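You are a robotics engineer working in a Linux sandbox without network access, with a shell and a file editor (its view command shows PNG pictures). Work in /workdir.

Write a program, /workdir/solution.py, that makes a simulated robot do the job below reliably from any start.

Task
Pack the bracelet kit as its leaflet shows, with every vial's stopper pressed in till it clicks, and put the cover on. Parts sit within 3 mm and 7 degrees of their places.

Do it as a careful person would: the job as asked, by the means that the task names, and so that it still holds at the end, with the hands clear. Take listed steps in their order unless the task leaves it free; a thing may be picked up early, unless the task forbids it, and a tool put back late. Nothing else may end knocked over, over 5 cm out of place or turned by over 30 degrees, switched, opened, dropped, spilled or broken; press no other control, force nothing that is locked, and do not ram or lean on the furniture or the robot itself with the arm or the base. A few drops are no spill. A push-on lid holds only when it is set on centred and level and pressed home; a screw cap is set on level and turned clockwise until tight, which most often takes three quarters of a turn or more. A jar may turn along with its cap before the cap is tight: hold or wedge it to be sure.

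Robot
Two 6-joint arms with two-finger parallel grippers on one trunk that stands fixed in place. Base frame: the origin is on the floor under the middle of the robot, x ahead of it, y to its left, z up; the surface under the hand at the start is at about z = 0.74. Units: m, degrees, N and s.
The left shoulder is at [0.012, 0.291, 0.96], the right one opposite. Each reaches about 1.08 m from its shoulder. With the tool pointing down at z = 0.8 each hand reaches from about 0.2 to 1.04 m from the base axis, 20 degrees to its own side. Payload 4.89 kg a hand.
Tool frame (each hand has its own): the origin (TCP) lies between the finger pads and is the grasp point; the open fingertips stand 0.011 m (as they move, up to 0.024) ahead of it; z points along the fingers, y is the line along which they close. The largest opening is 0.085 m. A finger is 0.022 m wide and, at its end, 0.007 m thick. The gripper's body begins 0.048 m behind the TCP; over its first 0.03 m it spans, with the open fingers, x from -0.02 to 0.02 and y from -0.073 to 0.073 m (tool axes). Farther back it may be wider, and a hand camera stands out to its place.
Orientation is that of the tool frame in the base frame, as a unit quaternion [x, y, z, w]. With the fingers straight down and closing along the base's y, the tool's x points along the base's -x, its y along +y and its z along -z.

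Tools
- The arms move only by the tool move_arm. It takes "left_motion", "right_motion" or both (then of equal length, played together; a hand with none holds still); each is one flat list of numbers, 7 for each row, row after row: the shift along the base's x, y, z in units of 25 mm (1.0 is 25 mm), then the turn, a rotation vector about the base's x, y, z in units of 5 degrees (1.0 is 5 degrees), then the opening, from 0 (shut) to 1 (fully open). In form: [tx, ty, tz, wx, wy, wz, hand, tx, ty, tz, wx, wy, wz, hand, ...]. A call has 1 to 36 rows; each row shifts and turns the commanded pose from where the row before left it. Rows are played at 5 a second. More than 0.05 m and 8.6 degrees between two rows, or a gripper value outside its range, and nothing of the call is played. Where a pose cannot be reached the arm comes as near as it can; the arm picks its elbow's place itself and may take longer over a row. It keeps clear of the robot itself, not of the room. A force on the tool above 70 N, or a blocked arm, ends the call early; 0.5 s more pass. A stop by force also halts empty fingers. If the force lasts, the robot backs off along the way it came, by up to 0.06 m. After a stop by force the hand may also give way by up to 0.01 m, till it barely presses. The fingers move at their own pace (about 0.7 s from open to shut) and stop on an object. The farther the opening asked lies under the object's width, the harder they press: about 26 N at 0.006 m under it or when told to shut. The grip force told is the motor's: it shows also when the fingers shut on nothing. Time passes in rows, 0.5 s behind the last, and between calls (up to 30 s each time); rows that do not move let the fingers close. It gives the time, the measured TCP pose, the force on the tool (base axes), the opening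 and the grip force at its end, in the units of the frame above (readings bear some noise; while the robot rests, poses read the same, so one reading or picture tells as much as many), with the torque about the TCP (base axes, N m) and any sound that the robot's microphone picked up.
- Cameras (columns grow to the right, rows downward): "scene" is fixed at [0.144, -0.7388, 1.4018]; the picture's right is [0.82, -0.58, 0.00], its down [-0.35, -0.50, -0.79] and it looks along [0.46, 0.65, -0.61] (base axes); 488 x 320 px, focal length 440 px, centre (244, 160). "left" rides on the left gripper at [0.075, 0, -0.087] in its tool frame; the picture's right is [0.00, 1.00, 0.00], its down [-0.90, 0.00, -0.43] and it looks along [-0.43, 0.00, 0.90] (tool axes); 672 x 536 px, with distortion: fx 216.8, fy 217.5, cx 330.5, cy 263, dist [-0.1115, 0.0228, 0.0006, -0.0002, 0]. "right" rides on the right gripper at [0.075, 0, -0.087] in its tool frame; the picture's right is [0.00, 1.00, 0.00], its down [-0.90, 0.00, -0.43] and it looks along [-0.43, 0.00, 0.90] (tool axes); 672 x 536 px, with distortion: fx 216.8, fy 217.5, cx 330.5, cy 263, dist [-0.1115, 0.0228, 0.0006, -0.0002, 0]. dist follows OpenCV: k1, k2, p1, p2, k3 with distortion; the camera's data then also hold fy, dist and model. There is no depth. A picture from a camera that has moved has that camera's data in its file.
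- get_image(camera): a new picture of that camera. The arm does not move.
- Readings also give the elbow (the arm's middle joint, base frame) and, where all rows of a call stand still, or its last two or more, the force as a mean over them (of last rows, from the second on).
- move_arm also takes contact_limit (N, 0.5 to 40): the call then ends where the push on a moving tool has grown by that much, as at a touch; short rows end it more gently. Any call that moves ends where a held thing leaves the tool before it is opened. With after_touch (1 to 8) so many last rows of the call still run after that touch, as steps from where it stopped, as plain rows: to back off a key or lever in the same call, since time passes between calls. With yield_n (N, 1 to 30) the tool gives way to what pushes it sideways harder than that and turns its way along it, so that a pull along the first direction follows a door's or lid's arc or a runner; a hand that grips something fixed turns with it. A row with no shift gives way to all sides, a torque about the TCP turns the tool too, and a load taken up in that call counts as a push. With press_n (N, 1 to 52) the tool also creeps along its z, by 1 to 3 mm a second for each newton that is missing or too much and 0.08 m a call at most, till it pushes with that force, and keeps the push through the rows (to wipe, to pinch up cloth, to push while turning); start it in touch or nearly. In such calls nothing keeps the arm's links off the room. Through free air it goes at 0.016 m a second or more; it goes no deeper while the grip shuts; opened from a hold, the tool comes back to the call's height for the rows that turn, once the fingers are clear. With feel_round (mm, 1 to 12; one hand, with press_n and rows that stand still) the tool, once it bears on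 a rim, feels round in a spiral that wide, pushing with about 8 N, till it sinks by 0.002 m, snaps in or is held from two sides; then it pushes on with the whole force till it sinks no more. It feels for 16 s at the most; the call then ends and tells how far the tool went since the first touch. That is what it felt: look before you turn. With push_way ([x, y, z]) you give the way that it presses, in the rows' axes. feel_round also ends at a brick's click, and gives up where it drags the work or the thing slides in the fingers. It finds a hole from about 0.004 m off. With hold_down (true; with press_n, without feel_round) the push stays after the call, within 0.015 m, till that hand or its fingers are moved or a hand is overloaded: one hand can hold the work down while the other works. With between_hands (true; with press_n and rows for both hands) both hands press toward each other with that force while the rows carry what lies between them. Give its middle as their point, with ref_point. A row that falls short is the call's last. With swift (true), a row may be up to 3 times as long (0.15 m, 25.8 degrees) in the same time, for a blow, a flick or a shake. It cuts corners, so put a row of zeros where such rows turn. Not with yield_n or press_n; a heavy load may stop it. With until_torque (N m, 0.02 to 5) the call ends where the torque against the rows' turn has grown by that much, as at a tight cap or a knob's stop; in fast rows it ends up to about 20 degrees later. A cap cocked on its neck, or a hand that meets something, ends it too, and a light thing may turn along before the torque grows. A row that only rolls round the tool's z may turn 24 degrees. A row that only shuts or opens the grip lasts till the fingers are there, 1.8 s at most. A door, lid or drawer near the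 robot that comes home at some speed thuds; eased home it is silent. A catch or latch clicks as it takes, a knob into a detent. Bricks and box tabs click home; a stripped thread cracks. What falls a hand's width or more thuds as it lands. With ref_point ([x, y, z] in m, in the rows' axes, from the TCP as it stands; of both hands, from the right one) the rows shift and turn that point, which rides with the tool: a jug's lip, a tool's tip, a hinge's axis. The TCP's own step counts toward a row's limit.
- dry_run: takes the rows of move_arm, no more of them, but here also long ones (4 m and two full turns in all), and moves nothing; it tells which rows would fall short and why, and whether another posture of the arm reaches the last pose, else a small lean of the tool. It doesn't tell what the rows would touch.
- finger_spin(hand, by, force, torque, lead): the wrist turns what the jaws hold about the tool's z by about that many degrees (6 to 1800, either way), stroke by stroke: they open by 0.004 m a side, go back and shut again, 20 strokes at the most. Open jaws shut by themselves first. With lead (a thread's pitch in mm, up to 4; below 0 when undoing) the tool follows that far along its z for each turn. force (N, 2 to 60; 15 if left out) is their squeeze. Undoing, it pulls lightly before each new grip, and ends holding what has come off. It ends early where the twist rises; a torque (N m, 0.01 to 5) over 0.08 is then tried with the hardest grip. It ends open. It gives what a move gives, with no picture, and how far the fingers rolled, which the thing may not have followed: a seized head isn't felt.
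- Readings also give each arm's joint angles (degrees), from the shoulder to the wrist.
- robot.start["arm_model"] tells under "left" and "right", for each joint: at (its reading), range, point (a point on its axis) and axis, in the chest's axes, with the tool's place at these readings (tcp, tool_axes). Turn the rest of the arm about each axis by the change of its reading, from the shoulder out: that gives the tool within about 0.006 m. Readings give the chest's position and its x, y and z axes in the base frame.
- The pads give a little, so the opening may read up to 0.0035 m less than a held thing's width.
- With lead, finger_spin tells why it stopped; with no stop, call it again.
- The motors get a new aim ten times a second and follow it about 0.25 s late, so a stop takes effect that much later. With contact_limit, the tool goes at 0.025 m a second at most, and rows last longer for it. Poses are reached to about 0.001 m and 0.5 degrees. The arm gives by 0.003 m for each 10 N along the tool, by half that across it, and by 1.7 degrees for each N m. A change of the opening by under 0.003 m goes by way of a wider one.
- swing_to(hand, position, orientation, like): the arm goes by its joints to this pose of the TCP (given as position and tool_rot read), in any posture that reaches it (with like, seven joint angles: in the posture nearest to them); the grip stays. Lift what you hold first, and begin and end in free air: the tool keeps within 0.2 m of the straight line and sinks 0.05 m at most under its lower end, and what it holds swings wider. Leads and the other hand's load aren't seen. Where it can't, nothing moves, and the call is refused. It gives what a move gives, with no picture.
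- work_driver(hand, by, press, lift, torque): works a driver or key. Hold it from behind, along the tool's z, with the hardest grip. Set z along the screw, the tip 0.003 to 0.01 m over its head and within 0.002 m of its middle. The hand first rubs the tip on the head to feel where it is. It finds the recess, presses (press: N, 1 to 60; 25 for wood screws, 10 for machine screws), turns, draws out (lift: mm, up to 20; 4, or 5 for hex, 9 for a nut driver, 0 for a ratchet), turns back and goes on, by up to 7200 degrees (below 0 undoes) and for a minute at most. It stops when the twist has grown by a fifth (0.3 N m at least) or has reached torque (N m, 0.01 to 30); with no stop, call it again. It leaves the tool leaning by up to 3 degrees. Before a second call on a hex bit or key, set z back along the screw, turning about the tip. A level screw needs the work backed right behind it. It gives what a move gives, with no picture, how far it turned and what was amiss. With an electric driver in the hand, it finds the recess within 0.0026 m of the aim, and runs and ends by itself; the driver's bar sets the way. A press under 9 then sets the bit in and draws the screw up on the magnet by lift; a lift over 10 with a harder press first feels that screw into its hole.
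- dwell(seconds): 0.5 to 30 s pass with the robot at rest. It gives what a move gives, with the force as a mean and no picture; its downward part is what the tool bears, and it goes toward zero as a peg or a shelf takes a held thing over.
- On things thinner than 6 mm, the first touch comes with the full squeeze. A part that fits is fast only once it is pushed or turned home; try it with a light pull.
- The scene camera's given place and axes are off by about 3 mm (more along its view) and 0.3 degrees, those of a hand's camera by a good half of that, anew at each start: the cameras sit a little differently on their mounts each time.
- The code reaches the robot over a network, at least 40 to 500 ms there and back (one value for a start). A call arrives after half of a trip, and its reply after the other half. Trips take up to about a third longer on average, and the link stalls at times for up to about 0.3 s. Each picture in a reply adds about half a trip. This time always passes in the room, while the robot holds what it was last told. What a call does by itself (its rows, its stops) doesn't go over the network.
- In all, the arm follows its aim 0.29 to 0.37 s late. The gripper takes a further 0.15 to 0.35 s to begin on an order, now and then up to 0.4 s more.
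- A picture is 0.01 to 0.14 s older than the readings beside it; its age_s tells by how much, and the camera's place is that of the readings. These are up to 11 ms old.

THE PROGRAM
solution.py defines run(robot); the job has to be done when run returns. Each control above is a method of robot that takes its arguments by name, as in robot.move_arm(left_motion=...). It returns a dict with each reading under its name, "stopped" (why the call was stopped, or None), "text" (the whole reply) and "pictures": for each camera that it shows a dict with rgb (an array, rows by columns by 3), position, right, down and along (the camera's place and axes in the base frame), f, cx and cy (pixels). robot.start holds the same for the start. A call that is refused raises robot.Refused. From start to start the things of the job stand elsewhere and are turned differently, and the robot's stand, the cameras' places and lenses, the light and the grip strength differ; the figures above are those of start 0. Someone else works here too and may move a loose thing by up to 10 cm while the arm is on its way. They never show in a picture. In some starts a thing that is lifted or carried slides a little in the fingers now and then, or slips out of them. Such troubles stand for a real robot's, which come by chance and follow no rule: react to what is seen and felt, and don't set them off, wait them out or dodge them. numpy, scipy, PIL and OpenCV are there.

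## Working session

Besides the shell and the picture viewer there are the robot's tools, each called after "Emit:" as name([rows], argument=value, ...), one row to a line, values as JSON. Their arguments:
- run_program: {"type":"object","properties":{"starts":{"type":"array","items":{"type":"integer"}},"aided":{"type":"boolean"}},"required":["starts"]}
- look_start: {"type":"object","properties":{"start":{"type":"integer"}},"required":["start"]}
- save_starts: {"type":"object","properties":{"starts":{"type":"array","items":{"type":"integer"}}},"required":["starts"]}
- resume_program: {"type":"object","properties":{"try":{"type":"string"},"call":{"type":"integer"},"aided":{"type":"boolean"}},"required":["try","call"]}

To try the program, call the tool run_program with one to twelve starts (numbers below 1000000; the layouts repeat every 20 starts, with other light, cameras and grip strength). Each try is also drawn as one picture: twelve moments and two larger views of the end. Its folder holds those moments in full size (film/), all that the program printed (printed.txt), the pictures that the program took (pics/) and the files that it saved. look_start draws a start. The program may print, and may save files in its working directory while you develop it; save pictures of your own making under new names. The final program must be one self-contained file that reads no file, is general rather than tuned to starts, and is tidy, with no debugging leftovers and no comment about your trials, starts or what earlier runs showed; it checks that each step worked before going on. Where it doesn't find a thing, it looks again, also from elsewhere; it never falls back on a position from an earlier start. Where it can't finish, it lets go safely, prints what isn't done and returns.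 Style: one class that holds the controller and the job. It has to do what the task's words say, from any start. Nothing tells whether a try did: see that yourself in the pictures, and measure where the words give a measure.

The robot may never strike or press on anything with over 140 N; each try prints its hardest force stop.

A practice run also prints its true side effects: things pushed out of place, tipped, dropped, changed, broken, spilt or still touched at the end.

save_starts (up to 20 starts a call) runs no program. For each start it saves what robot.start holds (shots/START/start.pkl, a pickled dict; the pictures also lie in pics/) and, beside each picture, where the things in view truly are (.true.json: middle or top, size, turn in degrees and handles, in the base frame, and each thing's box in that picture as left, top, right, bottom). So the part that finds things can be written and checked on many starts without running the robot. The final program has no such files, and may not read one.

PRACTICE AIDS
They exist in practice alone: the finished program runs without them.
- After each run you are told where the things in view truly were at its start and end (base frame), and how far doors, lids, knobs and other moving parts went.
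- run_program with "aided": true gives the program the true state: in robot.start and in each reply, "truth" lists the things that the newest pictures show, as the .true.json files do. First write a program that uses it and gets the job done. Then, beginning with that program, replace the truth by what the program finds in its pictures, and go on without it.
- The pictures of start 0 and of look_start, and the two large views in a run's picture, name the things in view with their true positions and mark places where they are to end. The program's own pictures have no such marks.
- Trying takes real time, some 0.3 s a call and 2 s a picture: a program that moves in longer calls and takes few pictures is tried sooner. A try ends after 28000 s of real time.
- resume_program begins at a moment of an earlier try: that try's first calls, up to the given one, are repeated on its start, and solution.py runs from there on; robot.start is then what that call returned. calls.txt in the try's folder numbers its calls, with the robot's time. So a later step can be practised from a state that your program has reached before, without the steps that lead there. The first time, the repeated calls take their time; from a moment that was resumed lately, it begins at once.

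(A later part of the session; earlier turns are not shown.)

```bash
cd /workdir; sed -n 1,400p dev/ctl.py
```

```text
class KitPacker:
    """Drives the two arms and packs the kit, one part at a time."""

    def __init__(self, robot):
        self.robot = robot
        self.reading = robot.start
        self.arms = {hand: SimpleNamespace(
            axis=np.array(robot.start["arm_model"][hand]["point"][0][:2]),
            aim=self.position(hand), turn=self.tool(hand), doubt=0.3, opening=FULL_OPENING,
            mount=np.zeros(6), gain=np.ones(3)) for hand in HANDS}
        self.at_work = set(HANDS)
        self.middle = self.tray = self.cover = self.held = None
        self.loose, self.background = [], []
        self.packed = {hole: [] for hole in HOLES}
        self.heard = ""

    # Moving and sensing

    def position(self, hand):
        return np.array(self.reading[f"{hand}_position"])

    def tool(self, hand):
        return Rotation.from_quat(self.reading[f"{hand}_tool_rot"])

    def width(self, hand):
        return self.reading[f"{hand}_gripper_width"]

    def aimed(self, hand):
        return pose_of(self.arms[hand].aim, self.arms[hand].turn)

    def play(self, hand, path, opening=None, **limits):
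        """Plays a row for each pose (None stands still); True unless the call was stopped."""
        arm = self.arms[hand]
        if opening is not None:
            arm.opening, path = opening, [None, *path]
        for first in range(0, len(path), 36):
            rows = []
            for pose in path[first:first + 36]:
                shift, turn = np.zeros((2, 3))
                if pose is not None:
                    shift = np.round(pose[:3] - arm.aim, 4)
                    turn = (orientation(pose) * arm.turn.inv()).as_rotvec(degrees=True)
                    arm.aim, arm.turn = arm.aim + shift, orientation(pose)
                rows += [*(shift / 0.025), *(turn / 5), arm.opening / FULL_OPENING]
            self.reading = self.robot.move_arm(**{f"{hand}_motion": [float(x) for x in rows]}, **limits)
            self.heard += "".join(line for line in self.reading["text"].splitlines()
                                  if line.startswith("heard"))
            if self.reading["stopped"]:
                if "contact_limit" in limits and "row's line" in self.reading["stopped"]:
                    arm.aim[2] = self.position(hand)[2]
                else:
                    self.lose_track(hand)
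                return False
        return True

    def lose_track(self, hand):
        """After a stop the robot takes about the measured pose for the commanded one."""
        arm = self.arms[hand]
        arm.aim, arm.turn, arm.doubt = self.position(hand), self.tool(hand), 20.0

    def track(self, hand):
        """Rows start from the commanded pose, so each resting reading refines where that lies."""
        arm = self.arms[hand]
        shift = self.position(hand) - arm.aim
        turn = (self.tool(hand) * arm.turn.inv()).as_rotvec()
        off = max(np.linalg.norm(shift) / MM, np.degrees(np.linalg.norm(turn)) / 0.4)
        if off > 3.5:
            arm.doubt = 20.0
        weight = arm.doubt / (1 + arm.doubt)
        arm.aim, arm.turn = arm.aim + weight * shift, Rotation.from_rotvec(weight * turn) * arm.turn
        arm.doubt = weight + 0.002
        return weight * off < 0.8

    def go(self, hand, *stops, opening=None):
        """Moves through free air, easing into each stop; True if the hand arrived."""
        for _ in range(4):
            last, path = self.aimed(hand), []
            for stop in stops:
                way = stop - last
                rows = 3 + int(max(np.linalg.norm(way[:3]) / 0.028, np.degrees(np.hypot(*way[3:])) / 5))
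                path += [last + way * np.sin(np.pi / 2 * (row + 1) / rows) ** 2 for row in range(rows)]
                last = stop
            if not self.play(hand, path, opening):
                return False
            if self.track(hand):
                return True
            stops, opening = stops[-1:], None
        return np.linalg.norm(self.position(hand) - last[:3]) < 2 * MM

    def lower(self, hand, z, force=5):
        """Goes straight down to z, or until the tool meets something; True if it got there."""
        start, end = self.aimed(hand), self.aimed(hand)
        end[2] = z
        path = np.linspace(start, end, 2 + int(abs(start[2] - z) / (4 * MM)))[1:]
        self.play(hand, list(path), contact_limit=force)
        return self.position(hand)[2] < z + 2.5 * MM

    def above(self, hand, z=TRAVEL):
        """The pose straight over the hand, at z or higher."""
        return raised(self.aimed(hand), z)

    def travel(self, hand, pose, opening=None):
        """Rises, crosses over everything on the table, and comes down to the pose."""
        for other in self.at_work - {hand}:
            self.park(other)
        self.at_work.add(hand)
        if self.arms[hand].aim[2] < TRAVEL - 2 * MM:
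            stops = [self.above(hand)]
            if opening is not None and not self.go(hand, stops.pop()):
                return False
        else:
            stops = []
        stops += [raised(pose, TRAVEL)] + [pose] * bool(pose[2] < TRAVEL)
        return self.go(hand, *stops, opening=opening)

    def park(self, hand):
        for _ in range(2):
            if self.go(hand, self.above(hand, 0.96), pose_at(PARK[hand], 1.05, 0)):
                self.at_work.discard(hand)
                return
        raise RuntimeError(f"the {hand} arm could not be moved out of the way")

    def look(self, hand, picture=None):
        picture = picture or self.robot.get_image(camera=hand)["pictures"][hand]
        view = make_view(picture, self.position(hand), self.tool(hand), self.width(hand))
        view.gain = self.arms[hand].gain
        return remounted(view, self.arms[hand].mount)

    def look_from(self, hand, xy, z, yaw=0.0, opening=None):
        """A view with the TCP at height z and the camera over xy, or as near as it reaches."""
        axis = self.arms[hand].axis
        out = xy + CAMERA_BEHIND * heading(yaw) - axis
        out *= min(1, (REACH - 0.3 * max(z - TRAVEL, 0)) / np.linalg.norm(out))
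        self.travel(hand, pose_at(axis + out, z, yaw), opening)
        return self.look(hand)

    def grip(self, hand, hold, any_width=False):
        """Shuts the fingers on a part; True if they have it."""
        self.held = SimpleNamespace(**vars(hold), hand=hand, release=self.arms[hand].opening)
        self.play(hand, [], opening=0.0)
        if any_width:
            self.held.width = max(self.width(hand), 15 * MM)
        return self.holding()

    def holding(self):
        """Whether the fingers still have their part; if they don't, they are opened."""
        if self.held and not -4 * MM < self.width(self.held.hand) - self.held.width < 2.5 * MM:
            self.release(self.held.release)
        return self.held is not None

    def release(self, opening):
        hand, self.held = self.held.hand, None
        if not self.play(hand, [], opening=opening):
            self.play(hand, [None])

    # What stands where

    def hole(self, name):
        return to_base(self.tray, HOLES[name])

    def stack_top(self, name):
        """The height at which the next part comes to rest in this hole."""
        return TABLE + HOLE_FLOOR + sum(KINDS[k].height - KINDS[k].plug for k in self.packed[name])

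    def steps_left(self):
        return [(kind, name) for kind, name in STEPS if kind not in self.packed[name]]

    def needed(self):
        """The kind, and for a vial the colour, of each part that is still to be packed."""
        return Counter((kind, name if kind == "vial" else None) for kind, name in self.steps_left())

    def missing(self):
        """The needed parts that are not listed as loose."""
        return list((self.needed() - Counter((part.kind, part.colour) for part in self.loose)).elements())

    def packed_posts(self, but=None):
        return [(*self.hole(name), KINDS[kinds[0]].radius, self.stack_top(name))
                for name, kinds in self.packed.items() if kinds and name != but]

    def posts(self, but=None):
        """Everything that the hand must keep clear of, but for one loose part or one hole."""
        posts = [part_post(part) for part in self.loose if part is not but] + self.packed_posts(but)
        posts += [*block_posts(self.tray, BLOCK_HALF, TABLE + TRAY_TOP - 1.5 * MM),
                  *block_posts(self.tray, TRAY_HALF, TABLE + PLATE_TOP)]
        if self.cover is not None:
            posts += [*block_posts(self.cover, COVER_HALF, TABLE + COVER_TOP),
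                      (*self.cover[:2], KNOB_RADIUS, TABLE + KNOB_TOP)]
        return np.array(posts)

    def support(self, kind, views):
        """A function for the least and the greatest height at which a fallen part may rest at a place."""
        taken = [part_post(part) for part in self.loose]
        if kind == "stopper":
            taken += [(*self.hole(name), KINDS["vial"].radius) for name in BEAD_HUE
                      if kind in self.packed[name] or hue_misfit(bead_hue(views, self.hole(name)), name) < 3]

        def heights(xy):
            low = np.full(xy.shape[:-1], TABLE)
            if self.cover is not None:
                low += COVER_TOP * covers(self.cover, COVER_HALF, xy)
            high = np.where(covers(self.tray, TRAY_HALF + 15 * MM, xy), TABLE + COVER_TOP, low)
            for *middle, radius, top in self.packed_posts():
                low[np.linalg.norm(xy - middle, axis=-1) < radius + 5 * MM] = top - KINDS[kind].plug
            for x, y, radius, *_ in taken:
                high[np.linalg.norm(xy - (x, y), axis=-1) < radius + 5 * MM] = 0
            return np.array([low - MM, high + MM])

        return heights

    def clues(self, views, colour):
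        """The evidence in the views, less the paint of packed parts that show with nothing on them."""
        bare = []
        for name, kinds in self.packed.items():
            if kinds and kinds[-1] != "vial":
                kind, xy, top = kinds[-1], self.hole(name), self.stack_top(name)
                shares = sorted(fit_top(view, kind, xy, top)[1] for view in views)
                if shares[-2] > (0.55 if kind in REELS else 0.75):
                    bare.append(cylinder(xy, KINDS[kind].radius, max(top - 0.02, TABLE + TRAY_TOP), top))
        looks = evidence(views, colour)
        for view, paints, _ in looks:
            paints[1:4] *= masked(view, bare).free
        return looks

    def best_yaw(self, xy, z, opening, posts, liked=0.0):
        """The heading that leaves the upright hand the most room there, and that room."""
        posts = within(posts, xy, 0.15)
        options = [(yaw, clearance(pose_at(xy, z, yaw), opening, posts))
                   for yaw in np.radians(np.arange(-100, 101, 5))]
        return max(options, key=lambda o: min(o[1], 8 * MM) - 0.4 * MM * abs(o[0] - liked))

    def stretch(self, hand, *places):
        return max(np.linalg.norm(xy - self.arms[hand].axis) for xy in places)

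    def hand_for(self, *places):
        return min(HANDS, key=lambda hand: self.stretch(hand, *places))

    def can_take(self, hand, pose, opening, posts, gap):
        """Whether the arm reaches a pose, with the hand clear of the posts and inside the work area."""
        tool = orientation(pose)
        wrist = (pose[:3] + tool.apply(WRIST_BOXES[-1].mean(0)))[:2] - self.arms[hand].axis
        off = np.degrees(abs(wrapped(pose[3] - bearing(wrist))))
        if not (0.3 < np.linalg.norm(wrist) < REACH + 0.03 and abs(pose[3]) < np.radians(170)
                and off < (65 if pose[4] < np.radians(-30) else 145)):
            return False
        points = pose[:3] + tool.apply(np.concatenate([corners(*box) for box in (CAMERA_BOX, *WRIST_BOXES)]))
        x, y = (points[:, :2] - self.middle).T
        if ((x > WORK_HALF[0] + LEAFLET_LEAN * (points[:, 2] - TABLE)) | ((np.abs(y) > 0.46) & (points[:, 2] < TRAVEL - 0.03))).any():
            return False
        return clearance(pose, opening, within(posts, pose[:2], 0.35)) > gap

    # Finding things

    def find_tray(self):
        """Finds the tray in the first pictures, or else from other places over the table."""
        views = [self.look(hand, self.robot.start["pictures"][hand]) for hand in HANDS]
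        places = [(x, y) for y in (0.1, -0.1) for x in (0.5, 0.38, 0.62)]
        while True:
            pose, score = max((spot_tray(view, *WORK_AREA) for view in views), key=lambda s: s[1])
            if score > 0.45:
                self.tray, self.middle = pose, pose[:2]
                return
            if not places:
                raise RuntimeError("the tray was not found")
            place = np.array(places.pop(0))
            views = [self.look_from(self.hand_for(place), place, 1.0)]

    def unpacked(self, view):
        """The view without what the packed parts hide."""
        return masked(view, [cylinder((x, y), radius, TABLE + TRAY_TOP, top)
                             for x, y, radius, top in self.packed_posts()])

    def refit_tray(self, view):
        """Brings the tray's pose up to date from this view; True if the tray was seen well."""
        known = self.tray
        for moved in (False, True):
            if moved:
                self.tray = spot_tray(view, known[:2], (0.12, 0.12))[0]
                if self.tray is None:
                    break
            for reaches in ((3, 2), (1.5, 1)):
                self.tray, edges = fit_tray(self.unpacked(view), self.tray, reaches)
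            if edges >= 110 - 4 * len(self.packed_posts()):
                return True
        self.tray = known
        return False

    def calibrate(self, hand):
        """Measures how this hand's camera sits, from four views of the tray."""
        arm = self.arms[hand]
        for _ in range(3):
            arm.mount, views = np.zeros(6), []
            for yaw, offset in ((80, (-0.03, 0)), (0, (-0.025, 0.05)), (0, (-0.025, -0.05)), (-80, (-0.03, 0))):
                yaw = np.radians(yaw)
                views.append(self.look_from(hand, self.tray[:2] + turn2(yaw) @ offset, TRAVEL, yaw))
                if len(views) == 1:
                    self.refit_tray(views[0])
            pose, mount, misfit = fit_mount(views, self.tray)
            views = [remounted(view, mount) for view in views]
            fits = [fit_tray(view, pose, (1,)) for view in views]
            if misfit < 0.3 and all(n > 150 and np.linalg.norm(p[:2] - pose[:2]) < 0.6 * MM for p, n in fits):
                self.tray, arm.mount, arm.gain = pose, mount, colour_gain(views, pose)
                return
        raise RuntimeError(f"the {hand} camera could not be measured against the tray")

    def survey(self, attempt=0):
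        """Looks over the whole work area; returns the views and the parts that stand in it."""
        views = []
        shift = np.array([0.05, 0.04]) * [(0, 0), (1, 1), (-1, -1), (1, -1), (-1, 1)][attempt % 5]
        for hand in sorted(HANDS, key=lambda h: h not in self.at_work):
            side = 1 if hand == "left" else -1
            for x, y in ((-0.095, 0.08), (-0.095, 0.26), (0.075, 0.26), (0.075, 0.08)):
                views.append(self.look_from(hand, self.middle + (x, side * y) + shift, 0.96, opening=FULL_OPENING))
        nearest = sorted(views, key=lambda view: np.linalg.norm(view.origin[:2] - self.tray[:2]))
        any(self.refit_tray(view) for view in nearest[:3])
        if not self.note_cover([views[3], views[7]], self.middle, (0.3, 0.4)):
            self.cover = None
            self.note_cover(views, self.middle, (0.3, 0.45))
        parts = self.spot_parts(views, self.middle, (0.32, 0.46), 0.4)
        vials = [part for part in parts if part.kind == "vial"]
        colours = [colour for colour in BEAD_HUE if not self.packed[colour]]
        misfits = np.array([[hue_misfit(bead_hue(views, v.xy), c) for c in colours] for v in vials])
        for i, j in zip(*linear_sum_assignment(np.minimum(misfits.reshape(len(vials), len(colours)), 3))):
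            if misfits[i, j] < min(2.5, misfits[i].min() + 0.5):
                vials[i].colour = colours[j]
        return views, parts

    def spot_parts(self, views, middle, half, least):
        """The parts that stand on the table in a region, best first."""
        return [part for part in find_parts([self.unpacked(view) for view in views], middle, half)
                if part.score > least - 0.1 * (part.kind == "vial") and not covers(self.tray, TRAY_HALF, part.xy)
                and not (self.cover is not None and covers(self.cover, COVER_HALF, part.xy))]

    def note_cover(self, views, middle, half):
        """Brings the cover's pose up to date, if it stands on the table in one of these views."""
        spots = [(view, *spot_cover(view, middle, half)) for view in views]
        for view, pose, score in sorted(spots, key=lambda s: -s[2]):
            if score > 0.55:
                pose, shares = fit_cover(view, pose, TABLE + COVER_TOP)
                if shares.mean() > 0.55:
                    self.cover = pose
                    return True
        return False

    def first_stock(self):
        """Lists the loose parts, and keeps the views without them to compare later ones with."""
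        views, seen = self.survey()
        self.loose = list(seen)
        for attempt in (1, 2):
            if self.missing():
                self.take_stock(attempt)
        solids = [cylinder(p.xy, KINDS[p.kind].radius + 2 * MM, TABLE, TABLE + KINDS[p.kind].height)
                  for p in seen + self.loose]
        self.background = [masked(view, solids) for view in views]

    def take_stock(self, attempt):
        """Lists the loose parts anew, and looks for the missing ones however they lie."""
        views, seen = self.survey(attempt)
        self.loose = [old for old in self.loose
                      if (old.kind, old.colour) in self.needed() and any(same_part(old, part) for part in seen)]
        for part in seen:
            if (part.kind, part.colour) in self.missing() and not any(same_part(old, part) for old in self.loose):
                self.stand_up(part)
        grid = level_grid(self.middle + (0.03, 0), (0.27, 0.52), 4 * MM)
        for kind, colour in self.missing():
            for part in find_strays(self.clues(views, colour), evidence(self.background, colour), kind, grid,
                                    self.support(kind, views), self.posts())[:3]:
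                part.colour = colour
                if part.score > 0.03 and self.stand_up(part):
                    break

    # Parts that have fallen

    def inspect(self, part):
        """Looks closely at a part from four sides; returns the views and how it lies in them."""
        hand, views = self.hand_for(part.xy), []
        for yaw, short in ((0, -0.03), (-90, 0.04), (0, 0.05), (90, 0.04)):
            yaw = np.radians(yaw)
            xy = part.xy - short * heading(yaw)
            xy[0] = min(xy[0], self.middle[0] + (0.15 if yaw else 0.21))
            views.append(self.look_from(hand, xy - CAMERA_BEHIND * heading(yaw), max(part.z + 0.08, 0.86),
                                        yaw, FULL_OPENING))
        seen = fit_part(self.clues(views, part.colour), part.kind, at_height(part.xy, part.z),
                        self.support(part.kind, views), self.posts())
        seen.colour = part.colour
        return views, seen

    def stand_up(self, part):
        """Stands a part upright on the table, in as many moves as it takes; True if it did."""
        misses = 0
        for _ in range(8):
            views, part = self.inspect(part)
            if part.score < LEAST_FIT[part.kind]:
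                break
            level = TABLE + KINDS[part.kind].height / 2
            if part.axis[2] > 0.96 and part.z < level + 3 * MM:
                part.z, part.axis = level, UP
                self.loose.append(part)
                return True
```

```bash
cd /workdir; sed -n 400,761p dev/ctl.py; cat dev/log.py
```

```text
                return True
            if self.fell_home(views, part):
                return True
            if not (self.take(part) or self.make_room(part)):
                break
            misses += not self.held
            if self.held:
                part = self.set_down()
            if part is None or misses == 3:
                break
        return False

    def make_room(self, part):
        """Moves the cover away if a part lies close beside it; True if it tried to."""
        if self.cover is None or [covers(self.cover, COVER_HALF + gap, part.xy) for gap in (0, 0.05)] != [0, 1]:
            return False
        if self.pick_cover():
            self.set_cover_down(keep_clear=[(*part.xy, 0.06, part.z)])
        return True

    def fell_home(self, views, part):
        """Whether a part that needs no pressing already sits in its place; if so it counts as packed."""
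        for kind, name in self.steps_left()[:1]:
            if (kind == part.kind != "stopper" and part.colour in (name, None)
                    and np.linalg.norm(part.xy - self.hole(name)) < 5 * MM):
                return self.sits(views, kind, name)
        return False

    def take(self, part):
        """Tries the best grasp of a part that there is room for; False if there is none."""
        hand, posts, options = self.hand_for(part.xy), self.posts(), grasps(part)
        for (play, gap), (pose, span, hold) in product(((12, 3), (6, 1)), options):
            if self.can_take(hand, pose, span + play * MM, posts, gap * MM):
                start = raised(pose, max(pose[2], part_post(part)[3]) + 0.035)
                if self.travel(hand, start, span + play * MM) and self.lower(hand, pose[2]):
                    self.grip(hand, hold, any_width=True)
                return True
        return False

    def free_place(self):
        """A pose in which the held part meets the table clear of things, and how it then lies."""
        held, posts, opening = self.held, self.posts(), self.held.width + 12 * MM
        spots = level_grid(self.middle + SPARE_AREA[0], SPARE_AREA[1], 0.015).reshape(-1, 2)
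        room = np.array([(np.linalg.norm(posts[:, :2] - xy, axis=1) - posts[:, 2]).min() for xy in spots])
        merit = np.minimum(room, 0.05) - 0.03 * np.linalg.norm(spots - self.position(held.hand)[:2], axis=1)
        spots = [spots[i] for i in np.argsort(-merit) if room[i] > 0.025]
        for (_, pitch, z), xy, turn in product(ways_down(held), spots, np.radians([0, 30, -30, 60, -60, 90, -90])):
            pose = pose_at(xy, z, bearing(xy - self.arms[held.hand].axis) + turn, pitch)
            offset, axis = orientation(pose).apply([held.middle, held.axis])
            pose[:2] -= offset[:2]
            axis *= -1 if held.kind in REELS and axis[2] < -0.7 else 1
            again = pose_at(xy, TABLE + 0.028, bearing(-axis) if axis[2] > -0.7 else pose[3], PITCH_RANGE[1])
            if (self.can_take(held.hand, pose, opening, posts, 5 * MM)
                    and (axis[2] > 0.7 or self.can_take(self.hand_for(xy), again, opening, posts, 5 * MM))):
                middle = at_height(xy, TABLE + depth_below(held.kind, axis))
                return pose, make_part(held.kind, middle, axis, colour=held.colour)
        raise RuntimeError(f"there is no room to set the {held.kind} down")

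    def set_down(self):
        """Puts the held part on a free place; returns how it lies there, or None if it was lost."""
        held, (pose, part) = self.held, self.free_place()
        if self.travel(held.hand, raised(pose, pose[2] + 0.06)):
            self.lower(held.hand, max(pose[2] - 2 * MM, TABLE + MM + tip_depth(held.width, pose[4])), force=3)
        if not self.holding():
            return None
        self.release(held.width + 8 * MM)
        self.play(held.hand, [None] * 8)  # The fingers fence the part in until it has stopped rolling.
        return part

    # Picking and placing

    def pick(self, hand, part):
        """Takes a part that stands on the table; True if the hand has it."""
        kind = KINDS[part.kind]
        top = TABLE + kind.height
        z = top - kind.grip + fingertips(2 * kind.radius)
        for second_look in (False, True):
            opening = 2 * kind.radius + 12 * MM
            yaw, _ = self.best_yaw(part.xy, z, opening, self.posts(part))
            view = self.look_from(hand, part.xy - 0.05 * heading(yaw), TRAVEL, yaw, opening)
            if not self.recognise(view, part):
                return False
            yaw, room = self.best_yaw(part.xy, z, opening, self.posts(part), yaw)
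            if room < 3 * MM:
                opening -= 6 * MM
                yaw, room = self.best_yaw(part.xy, z, opening, self.posts(part), yaw)
            if not (self.go(hand, pose_at(part.xy, TRAVEL, yaw), pose_at(part.xy, z + kind.grip + 0.03, yaw),
                            opening=opening) and self.lower(hand, z)):
                continue
            xy, share = fit_top(self.look(hand), part.kind, part.xy, top)
            if share > 0.4 and np.linalg.norm(xy - part.xy) < 1.5 * MM:
                part.xy = (part.xy + xy) / 2
            elif not second_look:
                continue
            middle = self.tool(hand).inv().apply(at_height(part.xy, part.z) - self.position(hand))
            if self.grip(hand, make_hold(part, middle * (1, 0, 1), -UP, 2 * kind.radius)):
                return True
        return False

    def recognise(self, view, part):
        """Checks that the part is still there and notes what stands round it now."""
        self.note_cover([view], part.xy, (0.17, 0.17))
        xy, share = fit_top(view, part.kind, part.xy, TABLE + KINDS[part.kind].height, (4, 2.5, 1.2))
        if share < 0.45:
            whole = search_pose(evidence([view], part.colour), part.kind, at_height(part.xy, part.z),
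                                lambda places: np.full((2, len(places)), TABLE), 1)
            if whole.score < 0.25 or not same_part(whole, part):
                return False
            xy = whole.xy
        part.xy = xy
        for seen in self.spot_parts([view], part.xy, (0.09, 0.09), 0.5):
            if all(np.linalg.norm(seen.xy - known.xy) > 0.02 for known in self.loose):
                self.loose.append(SimpleNamespace(**{**vars(seen), "colour": "unknown"}))
        return True

    def place(self, name):
        """Brings the held part to its hole and seats it; False if stock must be taken."""
        held, kind = self.held, KINDS[self.held.kind]
        hand, opening = held.hand, held.width + 5 * MM
        below = held.middle[2] + kind.height / 2
        seat = self.stack_top(name) - kind.plug + below
        entry = max(self.stack_top(name), TABLE + TRAY_TOP) + below
        yaw, _ = self.best_yaw(self.hole(name), seat, opening, self.posts(name), self.aimed(hand)[3])
        for share in (0.5, 0.1, 0.9):
            lookout = self.tray[:2] + share * (self.hole(name) - self.tray[:2])
            view = self.look_from(hand, lookout, TRAVEL, yaw)
            if not self.holding():
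                return False
            at = self.position(hand)
            in_hand = cylinder(at[:2], kind.radius, at[2] - below, at[2] - below + kind.height)
            if not self.refit_tray(masked(view, [in_hand])):
                continue
            xy = self.target(view, name) + held.middle[0] * heading(yaw)
            home = (self.go(hand, pose_at(xy, TRAVEL, yaw), pose_at(xy, entry + 0.012, yaw))
                    and self.holding() and self.insert(seat))
            if not self.holding():
                return False
            if home:
                self.release(opening)
                looks = (self.look_from(hand, xy, TRAVEL, yaw) for xy in (lookout, self.hole(name)))
                middle = at_height(self.hole(name), seat - held.middle[2])
                return (self.sits(looks, held.kind, name)
                        or self.stand_up(make_part(held.kind, middle, UP, colour=held.colour)))
        part = self.set_down()
        return part is not None and self.stand_up(part)

    def target(self, view, name):
        """The middle of a hole, or of the mouth of the vial in it."""
        xy = self.hole(name)
        if self.packed[name] == ["vial"]:
            seen, share = fit_top(view, "vial", xy, self.stack_top(name))
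            if share > 0.5 and np.linalg.norm(seen - xy) < 1.5 * MM:
                return seen
        return xy

    def insert(self, seat, slack=10 * MM):
        """Lowers the held part into its place, feeling round for it if it meets a rim."""
        hand, kind, self.heard = self.held.hand, self.held.kind, ""

        def home():
            return "snap" in self.heard if kind == "stopper" else self.position(hand)[2] < seat + slack

        self.lower(hand, seat - 1.5 * MM, force=6)
        if not home() and kind != "tin" and self.holding():
            self.play(hand, [None] * 10, press_n=6 if kind == "cover" else 10, feel_round=3)
            self.lose_track(hand)
        return home()

    def sits(self, views, kind, name):
        """Whether one of the views shows a part in its place; if so it counts as packed."""
        self.packed[name].append(kind)
        for view in views:
            self.refit_tray(view)
            xy, share = fit_top(view, kind, self.hole(name), self.stack_top(name))
            if share > 0.25 and np.linalg.norm(xy - self.hole(name)) < (1.8 if kind == "tin" else 2.5) * MM:
                return True
        if kind == "stopper":
            return True
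        self.packed[name].pop()
        return False

    def choose(self, kind, name):
        """The loose part to put in this hole; stoppers are shared out so that all are in reach."""
        parts = [p for p in self.loose if (p.kind, p.colour) == (kind, name if kind == "vial" else None)]
        if kind != "stopper" or not parts:
            return parts[0] if parts else None
        holes = [self.hole(hole) for step, hole in self.steps_left() if step == "stopper"][:len(parts)]
        cost = [[self.stretch(self.hand_for(p.xy, xy), p.xy, xy) ** 12 for p in parts[:len(holes)]]
                for xy in holes]
        return parts[linear_sum_assignment(cost)[1][0]]

    def pack(self, kind, name):
        """One go at a step of the leaflet; False if stock must be taken."""
        part = self.choose(kind, name)
        if part is None:
            return False
        hand = self.hand_for(part.xy, self.hole(name))
        relay = self.stretch(hand, part.xy) > REACH + 0.02
        picked = self.pick(self.hand_for(part.xy) if relay else hand, part)
        self.loose = [p for p in self.loose if p is not part]
        if picked and relay:
            part = self.set_down()
            return part is not None and self.stand_up(part)
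        return picked and self.place(name)

    def pack_parts(self):
        goes = Counter()
        while self.steps_left():
            step = self.steps_left()[0]
            goes[step] += 1
            if goes[step] > 7:
                raise RuntimeError(f"the {step[0]} for the {step[1]} hole could not be found or put in")
            if not self.pack(*step):
                self.take_stock(goes[step] - 1)

    # The cover

    def cover_yaw(self, pose):
        """The heading that puts the camera over a long side of the tray or the cover."""
        return pose[2] % np.pi - np.pi / 2

    def pick_cover(self):
        """Takes the cover by its knob; True if the hand has it."""
        hand, top = self.hand_for(self.cover[:2], self.tray[:2]), TABLE + COVER_TOP
        view = self.look_from(hand, self.cover[:2], 0.93, self.cover_yaw(self.cover), 2 * KNOB_RADIUS + 16 * MM)
        if not self.note_cover([view], self.cover[:2], (0.12, 0.12)):
            return False
        yaw, z = self.cover_yaw(self.cover), top + 4 * MM + fingertips(0)
        if not (self.go(hand, pose_at(self.cover[:2], 0.93, yaw), pose_at(self.cover[:2], z + 0.04, yaw))
                and self.lower(hand, z)):
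            return False
        pose, shares = fit_cover(self.look(hand), self.cover, top)
        if shares.mean() < 0.5 or np.linalg.norm(pose[:2] - self.position(hand)[:2]) > 3 * MM:
            return False
        return self.grip_cover(hand, self.position(hand)[2] - TABLE)

    def grip_cover(self, hand, below):
        """Shuts the fingers on the knob of the cover, whose rim lies that far ahead of the TCP."""
        return self.grip(hand, make_hold(make_part("cover", below * UP, UP), below * UP, -UP, 2 * KNOB_RADIUS))

    def right_cover(self, views):
        """Takes a cover that has fallen onto other things by its knob, and stands it on the table."""
        guess, _ = max((spot_cover(view, self.middle, (0.25, 0.35)) for view in views), key=lambda s: s[1])
        if guess is None:
            return
        views = [self.unpacked(view) for view in views]
        foot, turn, fit = fit_fallen_cover(views, guess)
        along, _, up = turn.as_matrix().T
        hand, ahead = self.hand_for(foot[:2], self.tray[:2]), 5 * MM + fingertips(0)
        ways = [(bearing(-side * up), side * np.arccos(up[2])) for side in (1, -1)]
        ways += [(self.cover_yaw(guess), 0.0)] * int(up[2] > 0.98)
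        for yaw, pitch in sorted(ways, key=lambda way: abs(way[0]) + 9 * abs(way[1])):
            pose = np.r_[foot + ahead * up, yaw, pitch]
            if fit > 0.6 and pitch < PITCH_RANGE[1] and self.can_take(hand, pose, 0.05, self.posts(), 0):
                if self.travel(hand, raised(pose, pose[2] + 0.04), 0.05):
                    self.lower(hand, pose[2], force=3)
                    if self.grip_cover(hand, ahead + COVER_TOP):
                        self.go(hand, self.above(hand, pose[2] + 0.09))
                    if self.holding():
                        self.set_cover_down(bearing(orientation(pose).inv().apply(along) * (-1, 1, 0)))
                return

    def place_cover(self):
        """Sets the held cover over the tray, or else back on the table; True if it is home."""
        hand, below = self.held.hand, self.held.middle[2]
        carry, seat = TABLE + KNOB_TOP + below + 0.005, TABLE + PLATE_TOP + below
        home = False
        self.go(hand, self.above(hand, carry))
        for beyond in (0.025, 0.01, -0.005):
            yaw = self.cover_yaw(self.tray)
            if not self.holding():
                return False
            view = self.look_from(hand, self.tray[:2] + beyond * heading(yaw), carry, yaw)
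            if self.holding() and self.refit_tray(view):
                # The fingers centre the knob between them; the picture tells the rest.
                at = pose_of(self.position(hand), self.tool(hand))
                pose, _ = fit_cover(view, np.r_[at[:2], at[3] + np.pi / 2], at[2] - below + COVER_TOP)
                yaw = self.cover_yaw(self.tray) - (pose[2] - np.pi / 2 - at[3])
                xy = self.tray[:2] - (pose[:2] - at[:2]) @ heading(at[3]) * heading(yaw)
                home = (self.go(hand, pose_at(xy, carry, yaw), pose_at(xy, seat + 0.065, yaw))
                        and self.holding() and self.insert(seat, 5 * MM))
                break
        if self.holding() and not home:
            self.set_cover_down()
            return False
        if self.held:
            self.release(self.held.release)
        return self.covered(hand)

    def set_cover_down(self, askew=np.pi / 2, keep_clear=()):
        """Puts the held cover, whose length is askew to the hand's heading, where it has room."""
        hand, below, self.cover = self.held.hand, self.held.middle[2], None
        posts = np.array([*self.posts(), *keep_clear])

        def merit(place):
            outside = np.maximum(np.abs((posts[:, :2] - place[:2]) @ turn2(place[2])) - COVER_HALF, 0)
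            room = (np.linalg.norm(outside, axis=1) - posts[:, 2]).min()
            return min(room, 0.025) - 0.03 * np.linalg.norm(place[:2] - self.position(hand)[:2])

        place = max((np.r_[xy, angle] for angle, half in ((np.pi / 2, COVER_HALF[::-1]), (0, COVER_HALF))
                     for xy in level_grid(self.middle, WORK_HALF - half, 0.01).reshape(-1, 2)
                     if self.stretch(hand, xy) < REACH), key=merit)
        carry, yaw = TABLE + KNOB_TOP + below + 0.005, self.cover_yaw(place + (0, 0, np.pi / 2 - askew))
        if self.go(hand, self.above(hand, carry), pose_at(place, carry, yaw), pose_at(place, carry - 0.03, yaw)):
            self.lower(hand, TABLE + below - 5 * MM, force=3)
        if self.holding():
            self.release(self.held.release)
        self.note_cover([self.look_from(hand, place[:2], 0.96, yaw)], self.middle, (0.3, 0.4))

    def covered(self, hand):
        """Whether the cover shows level and all the way down over the tray."""
        view = self.look_from(hand, self.tray[:2], 0.93, self.cover_yaw(self.tray))
        pose, shares = fit_cover(view, self.tray, TABLE + PLATE_TOP + COVER_TOP)
        return shares.mean() > 0.7 and np.linalg.norm(pose[:2] - self.tray[:2]) < 5 * MM

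    def close_kit(self):
        for attempt in range(7):
            if self.cover is not None and self.pick_cover() and self.place_cover():
                return
            views, _ = self.survey(attempt)
            if self.covered(self.hand_for(self.tray[:2])):
                return
            if self.cover is None:
                self.right_cover(views)
            self.check_tin()
        raise RuntimeError("the cover could not be found or put on")

    def check_tin(self):
        """The tin only rests on its reel, so it is put right again if the cover has jolted it."""
        if self.cover is not None and not covers(self.cover, COVER_HALF + 0.02, self.hole("black")):
            hand = self.hand_for(self.hole("black"))
            looks = (self.look_from(hand, xy, TRAVEL) for xy in (self.hole("black"), self.tray[:2]))
            self.packed["black"].pop()
            if not self.sits(looks, "tin", "black"):
                self.pack_parts()

    # The job

    def run(self):
        try:
            self.find_tray()
            for hand in HANDS:
                self.calibrate(hand)
            self.first_stock()
            self.pack_parts()
            self.close_kit()
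            print("The kit is packed and covered.")
        except (RuntimeError, self.robot.Refused) as trouble:
            left = [f"{kind} ({name} hole)" for kind, name in self.steps_left()] + ["cover"]
            print(f"Stopped: {trouble}. Not done: {', '.join(left)}.")
        try:
            if self.held:
                self.lower(self.held.hand, TABLE, force=3)
                self.release(self.held.release)
            for hand in list(self.at_work):
                self.park(hand)
        except (RuntimeError, self.robot.Refused) as trouble:
            print(f"The hands may not be clear: {trouble}.")


def run(robot):
    KitPacker(robot).run()


# ---- dev logging (not part of the final file) ----
import pickle, time, traceback
np.set_printoptions(precision=2, suppress=True, linewidth=200)
_L = open('log.txt', 'w'); _P = []
def _log(*a): print(*a, file=_L, flush=True)
def _f(x):
    if isinstance(x, np.ndarray) and x.size < 12: return str((x * 1000).round(1))
    if isinstance(x, (tuple, list)) and len(x) < 8: return '(' + ','.join(_f(y) for y in x) + ')'
    if isinstance(x, SimpleNamespace):
        if hasattr(x, 'rgb'): return 'view'
        if hasattr(x, 'xy'): return '<%s %s %.0f %.0f %.1f tilt %.0f/%.0f s%.2f>' % (x.colour or '', x.kind, *(x.xy * 1000), x.z * 1000, np.degrees(np.arccos(np.clip(x.axis[2], -1, 1))), np.degrees(bearing(x.axis)), x.score)
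        return '{' + ' '.join(f'{k}={_f(v)}' for k, v in vars(x).items()) + '}'
    if isinstance(x, (float, np.floating)): return '%.4f' % x
    return str(x)[:40].replace('\n', ' ') if isinstance(x, (str, int, bool, np.bool_, type(None))) else '.'
def _wrapf(name):
    g = globals()[name]
    def w(*a, **k):
        r = g(*a, **k)
        if name == 'find_strays': _log('E find_strays', a[2], _f(r[:4]))
        elif name == 'fit_fallen_cover': _log('E fallen', _f(r[0] - 0.021 * r[1].apply(UP)), r[1].as_euler('xyz', degrees=True).round(), 'tilt %.0f fit %.2f' % (np.degrees(np.arccos(r[1].apply(UP)[2])), r[2]))
        elif name == 'fit_part':
            pass
        else: _log('      ', name, _f(a[1:]), '->', _f(r))
        return r
    globals()[name] = w
for _n in ('fit_top', 'fit_cover', 'fit_tray', 'spot_tray', 'fit_mount', 'find_strays', 'fit_part', 'fit_fallen_cover'): _wrapf(_n)
def _things(T): return T['things'] if isinstance(T, dict) else T or []
class Dev(KitPacker):
    calls = feels = 0; cap = 900; tamper = None
    def __init__(s, robot):
        class R:
            Refused = robot.Refused; start = robot.start
            def __getattr__(_, n):
                def f(**k):
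                    if s.calls == s.cap: s.calls += 1; raise RuntimeError('call cap')
                    if s.tamper and n == 'move_arm': s.tamper(k)
                    r = getattr(robot, n)(**k); s.calls += 1; s.truth = r.get('truth') if n == 'get_image' else None; return r
                return f
        super().__init__(R())
    def play(s, hand, stops, opening=None, **k):
        r = super().play(hand, stops, opening, **k); R = s.reading
        extra = [l[:170] for l in R['text'].split('\n') if not l.startswith(('left', 'right', 'chest', 't:'))]
        _log('    #%d t%.0f' % (s.calls, R['t']), hand, _f(s.position(hand)), 'err', _f(s.position(hand) - s.arms[hand].aim), 'rot', np.degrees((s.tool(hand) * s.arms[hand].turn.inv()).as_rotvec()), 'yaw %.0f pitch %.0f' % tuple(np.degrees(s.aimed(hand)[3:])), 'F', R[hand + '_force'], 'M', R[hand + '_moment'], 'w', s.width(hand), k or '', extra or '')
        if not r and 'changed by as much' not in R['stopped'] and 'it sank and' not in R['stopped']: _log('E STOP #%d' % s.calls, R['stopped'][:100])
        if 'feel_round' in k: s.feels += 1
        return r
    def look(s, hand, picture=None):
        v = super().look(hand, picture); who = [f.name for f in traceback.extract_stack()[:-1] if f.name not in ('w', 'look_from', '<listcomp>', '<genexpr>')][-1]
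        _P.append(dict(call=s.calls if picture is None else 0, hand=hand, who=who, mount=s.arms[hand].mount, gain=s.arms[hand].gain, tray=s.tray, cover=s.cover, middle=s.middle, loose=[SimpleNamespace(**vars(p)) for p in s.loose], held=s.held, packed={k: list(x) for k, x in s.packed.items()}, state={k: x for k, x in s.reading.items() if k not in ('pictures', 'text', 'arm_model', 'truth')}))
        T = getattr(s, 'truth', None); _P[-1]['truth'] = T
        for t in _things(T):
            d = s.tool(hand).inv().apply(np.array(t['centre']) - s.position(hand))
            if np.linalg.norm(d) < 0.07 and s.held: _log('      TRUE', t['name'], _f(d), 'tilt', t.get('tilt'))
        _log('    pic #%d' % s.calls, hand, who); return v
    def true_near(s, xy, n=4):
        T = [t for L in _P[-n:] for t in _things(L['truth']) if t['name'].split()[-1] in ('vial', 'stopper', 'reel', 'tin', 'cover')]
        if T:
            t = min(T, key=lambda t: np.linalg.norm(t['centre'][:2] - xy)); return '%s %s tilt %s' % (t['name'], _f(np.array(t['centre'])), t['tilt'])
    def inspect(s, part):
        r = super().inspect(part); _P[-1]['part'] = SimpleNamespace(**vars(part)); _P[-1]['fit'] = SimpleNamespace(**vars(r[1])); _log('E inspect #%d' % s.calls, _f(r[1]), 'TRUE', s.true_near(r[1].xy)); return r
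    def survey(s, *a):
        V, P = super().survey(*a); _log('  seen', [_f(p) for p in P], _f(s.cover))
        odd = {t['name'] + ' %s %s' % (_f(np.array(t['centre'])), t['tilt']) for L in _P[-8:] for t in _things(L['truth']) if t['name'].split()[-1] in ('vial', 'stopper', 'reel', 'tin', 'cover') and (t['tilt'] > 5 or 0.752 < t['foot_top_z'][0] < 0.77)}
        _log('E survey #%d' % s.calls, len(P), 'new', [_f(p) for p in P if s.background and not any(same_part(p, q) for q in s.loose)], 'ODD', odd or ''); return V, P
def _wrapm(name):
    g = getattr(Dev, name)
    def w(s, *a, **k):
        _log('  >', name, _f(a), '#%d' % s.calls); r = g(s, *a, **k); _log('  <', name, _f(r))
        if name in ('pick', 'place', 'insert', 'pick_cover', 'place_cover', 'sits', 'refit_tray', 'go', 'grip', 'take', 'stand_up') and not r: _log('E FAIL #%d' % s.calls, name, _f(a[-2:]) if name != 'go' else '')
        if name == 'take' and r: _log('E took #%d' % s.calls, s.held and (np.degrees(s.aimed(s.held.hand)[3:]).round(), 'w', s.width(s.held.hand)))
        if name == 'set_down': _log('E set_down #%d' % s.calls, _f(r))
        if name in ('fell_home', 'make_room') and r or name == 'set_cover_down': _log('E', name, '#%d' % s.calls, _f(s.cover))
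        return r
    setattr(Dev, name, w)
for _n in ('pack', 'pick', 'place', 'insert', 'sits', 'refit_tray', 'pick_cover', 'place_cover', 'calibrate', 'go', 'grip', 'take', 'set_down', 'stand_up', 'fell_home', 'make_room', 'set_cover_down'): _wrapm(_n)
def run(robot):
    d = Dev(robot); t0 = time.process_time()
    try: d.run()
    except Exception: _log(traceback.format_exc()); print('CRASH', traceback.format_exc()[-300:])
    pickle.dump(_P, open('looks.pkl', 'wb'))
    _log('E end feels', d.feels, 'calls', d.calls, 'pics', len(_P), 't', d.reading['t'], 'cpu %.0f' % (time.process_time() - t0))
```

```bash
cd /workdir; ls runs | tail -8; cat dev/covdrop.py; W=200 dev/ev.sh runs/025* | tail -50; cat dev/ev.sh; cat dev/m.py; cat dev/q.py
```

```text
021_start15
021_start17
021_start5
021_start8
022_start17
023_start16
024_start5
025_start5
# practice harness: lets go of the cover part-way to the tray again and again, and lets the controller recover
STEPS = [x for x in STEPS if x[0] != 'stopper']
def _run(s):
    s.cap = 620; s.find_tray()
    for h in HANDS: s.calibrate(h)
    s.first_stock(); s.pack_parts()
    for frac, beyond in ((0.45, 0), (0.7, 0), (0.9, 0), (1, 0.008), (0.3, 0), (1, -0.02), (0.6, 0), (0.8, 0)):
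        if not s.pick_cover(): s.survey(); continue
        hand, below = s.held.hand, s.held.middle[2]
        carry = TABLE + KNOB_TOP + below + 0.005; s.go(hand, s.above(hand, carry)); a = s.aimed(hand); yaw = s.cover_yaw(s.tray)
        b = pose_at(s.tray[:2] + beyond * heading(yaw), carry, yaw); s.go(hand, a + frac * (b - a)); s.holding() and s.release(0.04); s.robot.dwell(seconds=1.5)
        for attempt in range(3):
            V, _ = s.survey(attempt); T = {t['name']: t for L in _P[-8:] for t in _things(L['truth'])}; c = T['kit cover']
            _log('E DROP', frac, beyond, c['centre'], c['yaw'], c['tilt'], 'tin', T.get('clasp tin', {}).get('centre'), 'noted', _f(s.cover))
            if s.cover is None: s.right_cover(V)
            if s.cover is not None: break
        else: break
        s.check_tin()
    s.close_kit()
Dev.run = _run
== runs/025_start5

#!/bin/bash
for r in "$@"; do echo "== $r"; grep '^E ' /workdir/runs/$r/log.txt | cut -c3- | sed -E 's/vial stopper/st/g; s/stopper/st/g; s/ bead//g; s/ elastic//g; s/array//g; s/ +/ /g; s/\. / /g; s/tilt /t/g; s/inspect/I/; s/set_down #[0-9]+ <[ a-z]+/D /; s/ s0.00>//; s/took #[0-9]+/T/; s/find_strays/FS/; s/[<>(),]//g; s/\.\]/]/g' | cut -c1-${W:-170} | awk '/^(T|D) /{printf " | %s",$0; next} {printf "\n%s",$0}'; echo; done
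# m.py cols scale crop|- run:call,call ...
from data import *
cols=int(sys.argv[1]); sc=float(sys.argv[2]); crop=None if sys.argv[3]=='-' else [int(a) for a in sys.argv[3].split(',')]
ims=[]
for a in sys.argv[4:]:
    run,cs=a.split(':')
    for c in cs.split(','):
        f=picfile(run,int(c)) if c.isdigit() else f'/workdir/runs/{run}/{c}'
        im=cv2.imread(f)
        if crop: im=im[crop[1]:crop[3],crop[0]:crop[2]]
        im=cv2.resize(im,None,fx=sc,fy=sc,interpolation=cv2.INTER_CUBIC); cv2.putText(im,f"{run[9:]}:{c[:4]}",(3,14),0,0.5,(0,255,255),1); ims.append(im)
H=max(i.shape[0] for i in ims);W=max(i.shape[1] for i in ims)
out=np.zeros((-(-len(ims)//cols)*H,cols*W,3),np.uint8)
for k,im in enumerate(ims): out[k//cols*H:k//cols*H+im.shape[0],k%cols*W:k%cols*W+im.shape[1]]=im
cv2.imwrite('/workdir/v/m.png',out)
import sys; sys.path.insert(0,'/workdir/dev')
from data import *
import functools, data
for f in ('stray','grip','ctl'): exec(open(f'/workdir/dev/{f}.py').read())
data.looks=looks=functools.lru_cache(None)(data.looks)
def kc(n):
    w=n.split(); return ('vial',w[0]) if w[-1]=='vial' else ('stopper',None) if w[-1]=='stopper' else ('tin',None) if w[-1]=='tin' else (w[0],None)
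def fake(L):
    s=KitPacker.__new__(KitPacker); s.tray,s.cover,s.middle,s.loose,s.packed=L['tray'],L['cover'],L['middle'],list(L['loose']),{k:list(v) for k,v in L['packed'].items()}
    s.arms={h:SimpleNamespace(axis=np.array([.06,y])) for h,y in(('left',.42),('right',-.42))}; return s
def things(L): T=L['truth']; return T['things'] if isinstance(T,dict) else T or []
def groups(run,who='inspect',n=4):
    G=[l for l in looks(run) if l['who']==who]; return [G[i:i+n] for i in range(0,len(G)-n+1,n)]
def draw(v,kind,m,a,sz=50,k=2.2):
    u=project(v,m); im=np.clip(cv2.resize(cv2.getRectSubPix(v.rgb,(sz,sz),tuple(map(float,u))),None,fx=k,fy=k,interpolation=cv2.INTER_CUBIC),0,255).astype(np.uint8)[:,:,::-1].copy()
    if a is None: return im
    e=unit(np.cross(a,[0.3,0.5,0.1])); f=np.cross(a,e); S=spokes(24); P=[r for r in PROFILES[kind] if r[0]]
    for j,(r,h,_) in enumerate((P[0],max(P,key=lambda r:(r[1],r[0])))):
        p=(project(v,m+(h*MM-KINDS[kind].height/2)*a+r*MM*(S[:,:1]*e+S[:,1:2]*f))-u+sz/2)*k
        cv2.polylines(im,[np.int32(p*16)],True,[(255,255,0),(255,0,255)][j],1,cv2.LINE_AA,4)
    return im
def tilt(p): return np.degrees(np.arccos(np.clip(p.axis[2],-1,1)))
def sheet(ims,cols):
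    ims=ims+[ims[0]*0]*(-len(ims)%cols); cv2.imwrite('/workdir/v/m.png',np.vstack([np.hstack(ims[i:i+cols]) for i in range(0,len(ims),cols)]))grep: /workdir/runs/runs/025_start5/log.txt: No such file or directory
```

```bash
cd /workdir; W=220 dev/ev.sh 025_start5 | tail -50; grep -n "sits\|fit_top (tin" runs/025_start5/log.txt | tail -30
```

```text
== 025_start5

survey #35 19 new [] ODD 
STOP #160 stopped in row 14 right hand: the held thing left the tool; the commanded pose is now the measured
FAIL #160 go 
FAIL #162 place white
survey #180 11 new [' white 409 -4 755.0 t0/0 s0.87'] ODD 
I #192  white 410 -4 755.6 t0/0 s0.48 TRUE white reel [410 -5 755] t0
FAIL #216 pick right black 563 -223 755.0 t0/0 s0.68
survey #233 10 new [' st 383 101 748.5 t0/0 s0.75' ' st 389 225 748.5 t0/0 s0.74' ' black 575 -293 755.0 t0/0 s0.73' ' st 369 -239 748.5 t0/0 s0.73' ' st 358 -318 748.5 t0/0 s0.71'] ODD 
I #245  black 576 -292 755.0 t0/0 s0.45 TRUE black reel [ 575 -293 755] t0
FAIL #276 sits tinblack
I #288  tin 550 -73 783.9 t4/34 s0.23 TRUE clasp tin [550 -74 783] t0
FAIL #288 refit_tray view
FAIL #288 sits tinblack | T [49. -0] 'w' 0.0296 | D 548 -170 748.5 t0/-152
I #308  tin 555 -166 748.7 t2/-169 s0.22 TRUE clasp tin [ 555 -167 748] t0
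FAIL #324 sits tinblack
I #335  tin 549 -73 784.2 t2/117 s0.24 TRUE clasp tin [549 -74 783] t0
fell_home #335 [ 669.7 -26.4 1520.4]
survey #363 8 new [' st 383 101 748.5 t0/0 s0.75' ' st 389 225 748.5 t0/0 s0.75' ' st 354 0 748.5 t0/0 s0.73' ' st 369 -239 748.5 t0/0 s0.73' ' st 358 -318 748.5 t0/0 s0.71'] ODD {'kit cover [744 -47 783] 168'}
DROP 0.45 0 [0.744 -0.047 0.783] -87.0 168 tin [0.532 -0.079 0.783] noted None
fallen [766.6 -41.1 797.3] [ 36 -24 102] t42 fit 0.65
survey #380 8 new [' st 383 101 748.5 t0/0 s0.75' ' st 389 225 748.5 t0/0 s0.75' ' st 370 -239 748.5 t0/0 s0.72' ' st 354 0 748.5 t0/0 s0.71' ' st 358 -316 748.5 t0/0 s0.69'] ODD {'kit cover [744 -47 783] 168'}
DROP 0.45 0 [0.744 -0.047 0.783] -87.0 168 tin [0.532 -0.079 0.783] noted None
fallen [780.3 -47.1 800.4] [ 13 -33 107] t35 fit 0.66
survey #397 8 new [' st 369 -239 748.5 t0/0 s0.76' ' st 383 101 748.5 t0/0 s0.74' ' st 354 -1 748.5 t0/0 s0.73' ' st 389 224 748.5 t0/0 s0.73' ' st 358 -318 748.5 t0/0 s0.71'] ODD {'kit cover [744 -47 783] 168'}
DROP 0.45 0 [0.744 -0.047 0.783] -87.0 168 tin [0.532 -0.079 0.783] noted None
fallen [801.5 -53.1 792 ] [ 30 -23 126] t37 fit 0.69
survey #414 8 new [' st 383 101 748.5 t0/0 s0.75' ' st 389 225 748.5 t0/0 s0.74' ' st 354 0 748.5 t0/0 s0.73' ' st 369 -239 748.5 t0/0 s0.72' ' st 358 -318 748.5 t0/0 s0.71'] ODD {'kit cover [744 -47 783] 168'}
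fallen [815.3 -54.3 744.9] [35 36 41] t48 fit 0.67
survey #433 8 new [' st 383 101 748.5 t0/0 s0.75' ' st 389 225 748.5 t0/0 s0.75' ' st 369 -239 748.5 t0/0 s0.72' ' st 354 0 748.5 t0/0 s0.72' ' st 358 -318 748.5 t0/0 s0.69'] ODD {'kit cover [744 -47 783] 168'}
fallen [779.6 -53.6 787.1] [ 11 -45 122] t46 fit 0.67
survey #453 8 new [' st 369 -239 748.5 t0/0 s0.75' ' st 383 101 748.5 t0/0 s0.74' ' st 354 0 748.5 t0/0 s0.73' ' st 389 225 748.5 t0/0 s0.72' ' st 358 -318 748.5 t0/0 s0.71'] ODD {'kit cover [744 -47 783] 168'}
fallen [805.4 -54.4 785.8] [ 29 -24 128] t37 fit 0.69
survey #473 8 new [' st 383 101 748.5 t0/0 s0.75' ' st 389 225 748.5 t0/0 s0.74' ' st 369 -239 748.5 t0/0 s0.72' ' st 354 0 748.5 t0/0 s0.71' ' st 358 -318 748.5 t0/0 s0.70'] ODD {'kit cover [744 -47 783] 168'}
fallen [783.8 -43.6 802.9] [ 52 -30 112] t58 fit 0.67
survey #493 8 new [' st 381 101 748.5 t0/0 s0.75' ' st 354 0 748.5 t0/0 s0.73' ' st 369 -239 748.5 t0/0 s0.73' ' st 389 225 748.5 t0/0 s0.73' ' st 358 -318 748.5 t0/0 s0.70'] ODD {'kit cover [744 -47 783] 168'}
fallen [774.4 -31.1 786.4] [ 40 -33 115] t50 fit 0.68
survey #513 8 new [' st 383 101 748.5 t0/0 s0.75' ' st 389 225 748.5 t0/0 s0.74' ' st 369 -239 748.5 t0/0 s0.73' ' st 354 0 748.5 t0/0 s0.72' ' st 358 -318 748.5 t0/0 s0.71'] ODD {'kit cover [744 -47 783] 168'}
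fallen [776.7 -34.3 780.3] [ 55 -24 98] t59 fit 0.66
survey #533 8 new [' st 383 101 748.5 t0/0 s0.75' ' st 389 225 748.5 t0/0 s0.74' ' st 370 -239 748.5 t0/0 s0.73' ' st 354 0 748.5 t0/0 s0.71' ' st 358 -318 748.5 t0/0 s0.70'] ODD {'kit cover [744 -47 783] 168'}
fallen [777.2 -46.5 757 ] [-38 -40 121] t52 fit 0.67
end feels 6 calls 536 pics 199 t 1258.1 cpu 131
832:       fit_top (tin,[690.  147.5],0.7570,(4,2.5000,1.2000)) -> ([689.7 146.6],0.9583)
838:       fit_top (tin,[689.7 146.6],0.7570) -> ([689.8 146.8],1.0000)
860:  > sits (.,tin,black) #272
864:    pic #274 left sits
869:       fit_top (tin,[548.8 -75.6],0.7920) -> ([549.2 -72.9],1.0000)
873:    pic #276 left sits
878:       fit_top (tin,[548.9 -75.7],0.7920) -> ([549.3 -73.1],1.0000)
879:  < sits False
880:E FAIL #276 sits (tin,black)
920:  > sits ((view,view,view,view),tin,black) #288
925:       fit_top (tin,[549.4 -74.7],0.7920) -> ([550.  -72.3],1.0000)
930:       fit_top (tin,[549.1 -74.8],0.7920) -> ([549.5 -72.7],1.0000)
935:       fit_top (tin,[549.4 -74.6],0.7920) -> ([550.1 -72.4],1.0000)
944:       fit_top (tin,[549.4 -74.6],0.7920) -> ([550.  -71.9],1.0000)
945:  < sits False
946:E FAIL #288 sits (tin,black)
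1019:       fit_top (tin,[ 555.5 -165.7],0.7570,(4,2.5000,1.2000)) -> ([ 555.2 -166. ],1.0000)
1025:       fit_top (tin,[ 555.2 -166. ],0.7570) -> ([ 555.6 -165.9],1.0000)
1047:  > sits (.,tin,black) #320
1051:    pic #322 right sits
1056:       fit_top (tin,[549.5 -74.8],0.7920) -> ([549.3 -72.8],1.0000)
1060:    pic #324 right sits
1065:       fit_top (tin,[549.6 -74.9],0.7920) -> ([549.4 -72.9],1.0000)
1066:  < sits False
1067:E FAIL #324 sits (tin,black)
1104:  > sits ((view,view,view,view),tin,black) #335
1109:       fit_top (tin,[549.5 -74.9],0.7920) -> ([549.4 -73.1],1.0000)
1114:       fit_top (tin,[548.9 -74.9],0.7920) -> ([548.7 -73.1],1.0000)
1119:       fit_top (tin,[549.4 -74.9],0.7920) -> ([549.5 -73.2],0.9792)
1120:  < sits True
```

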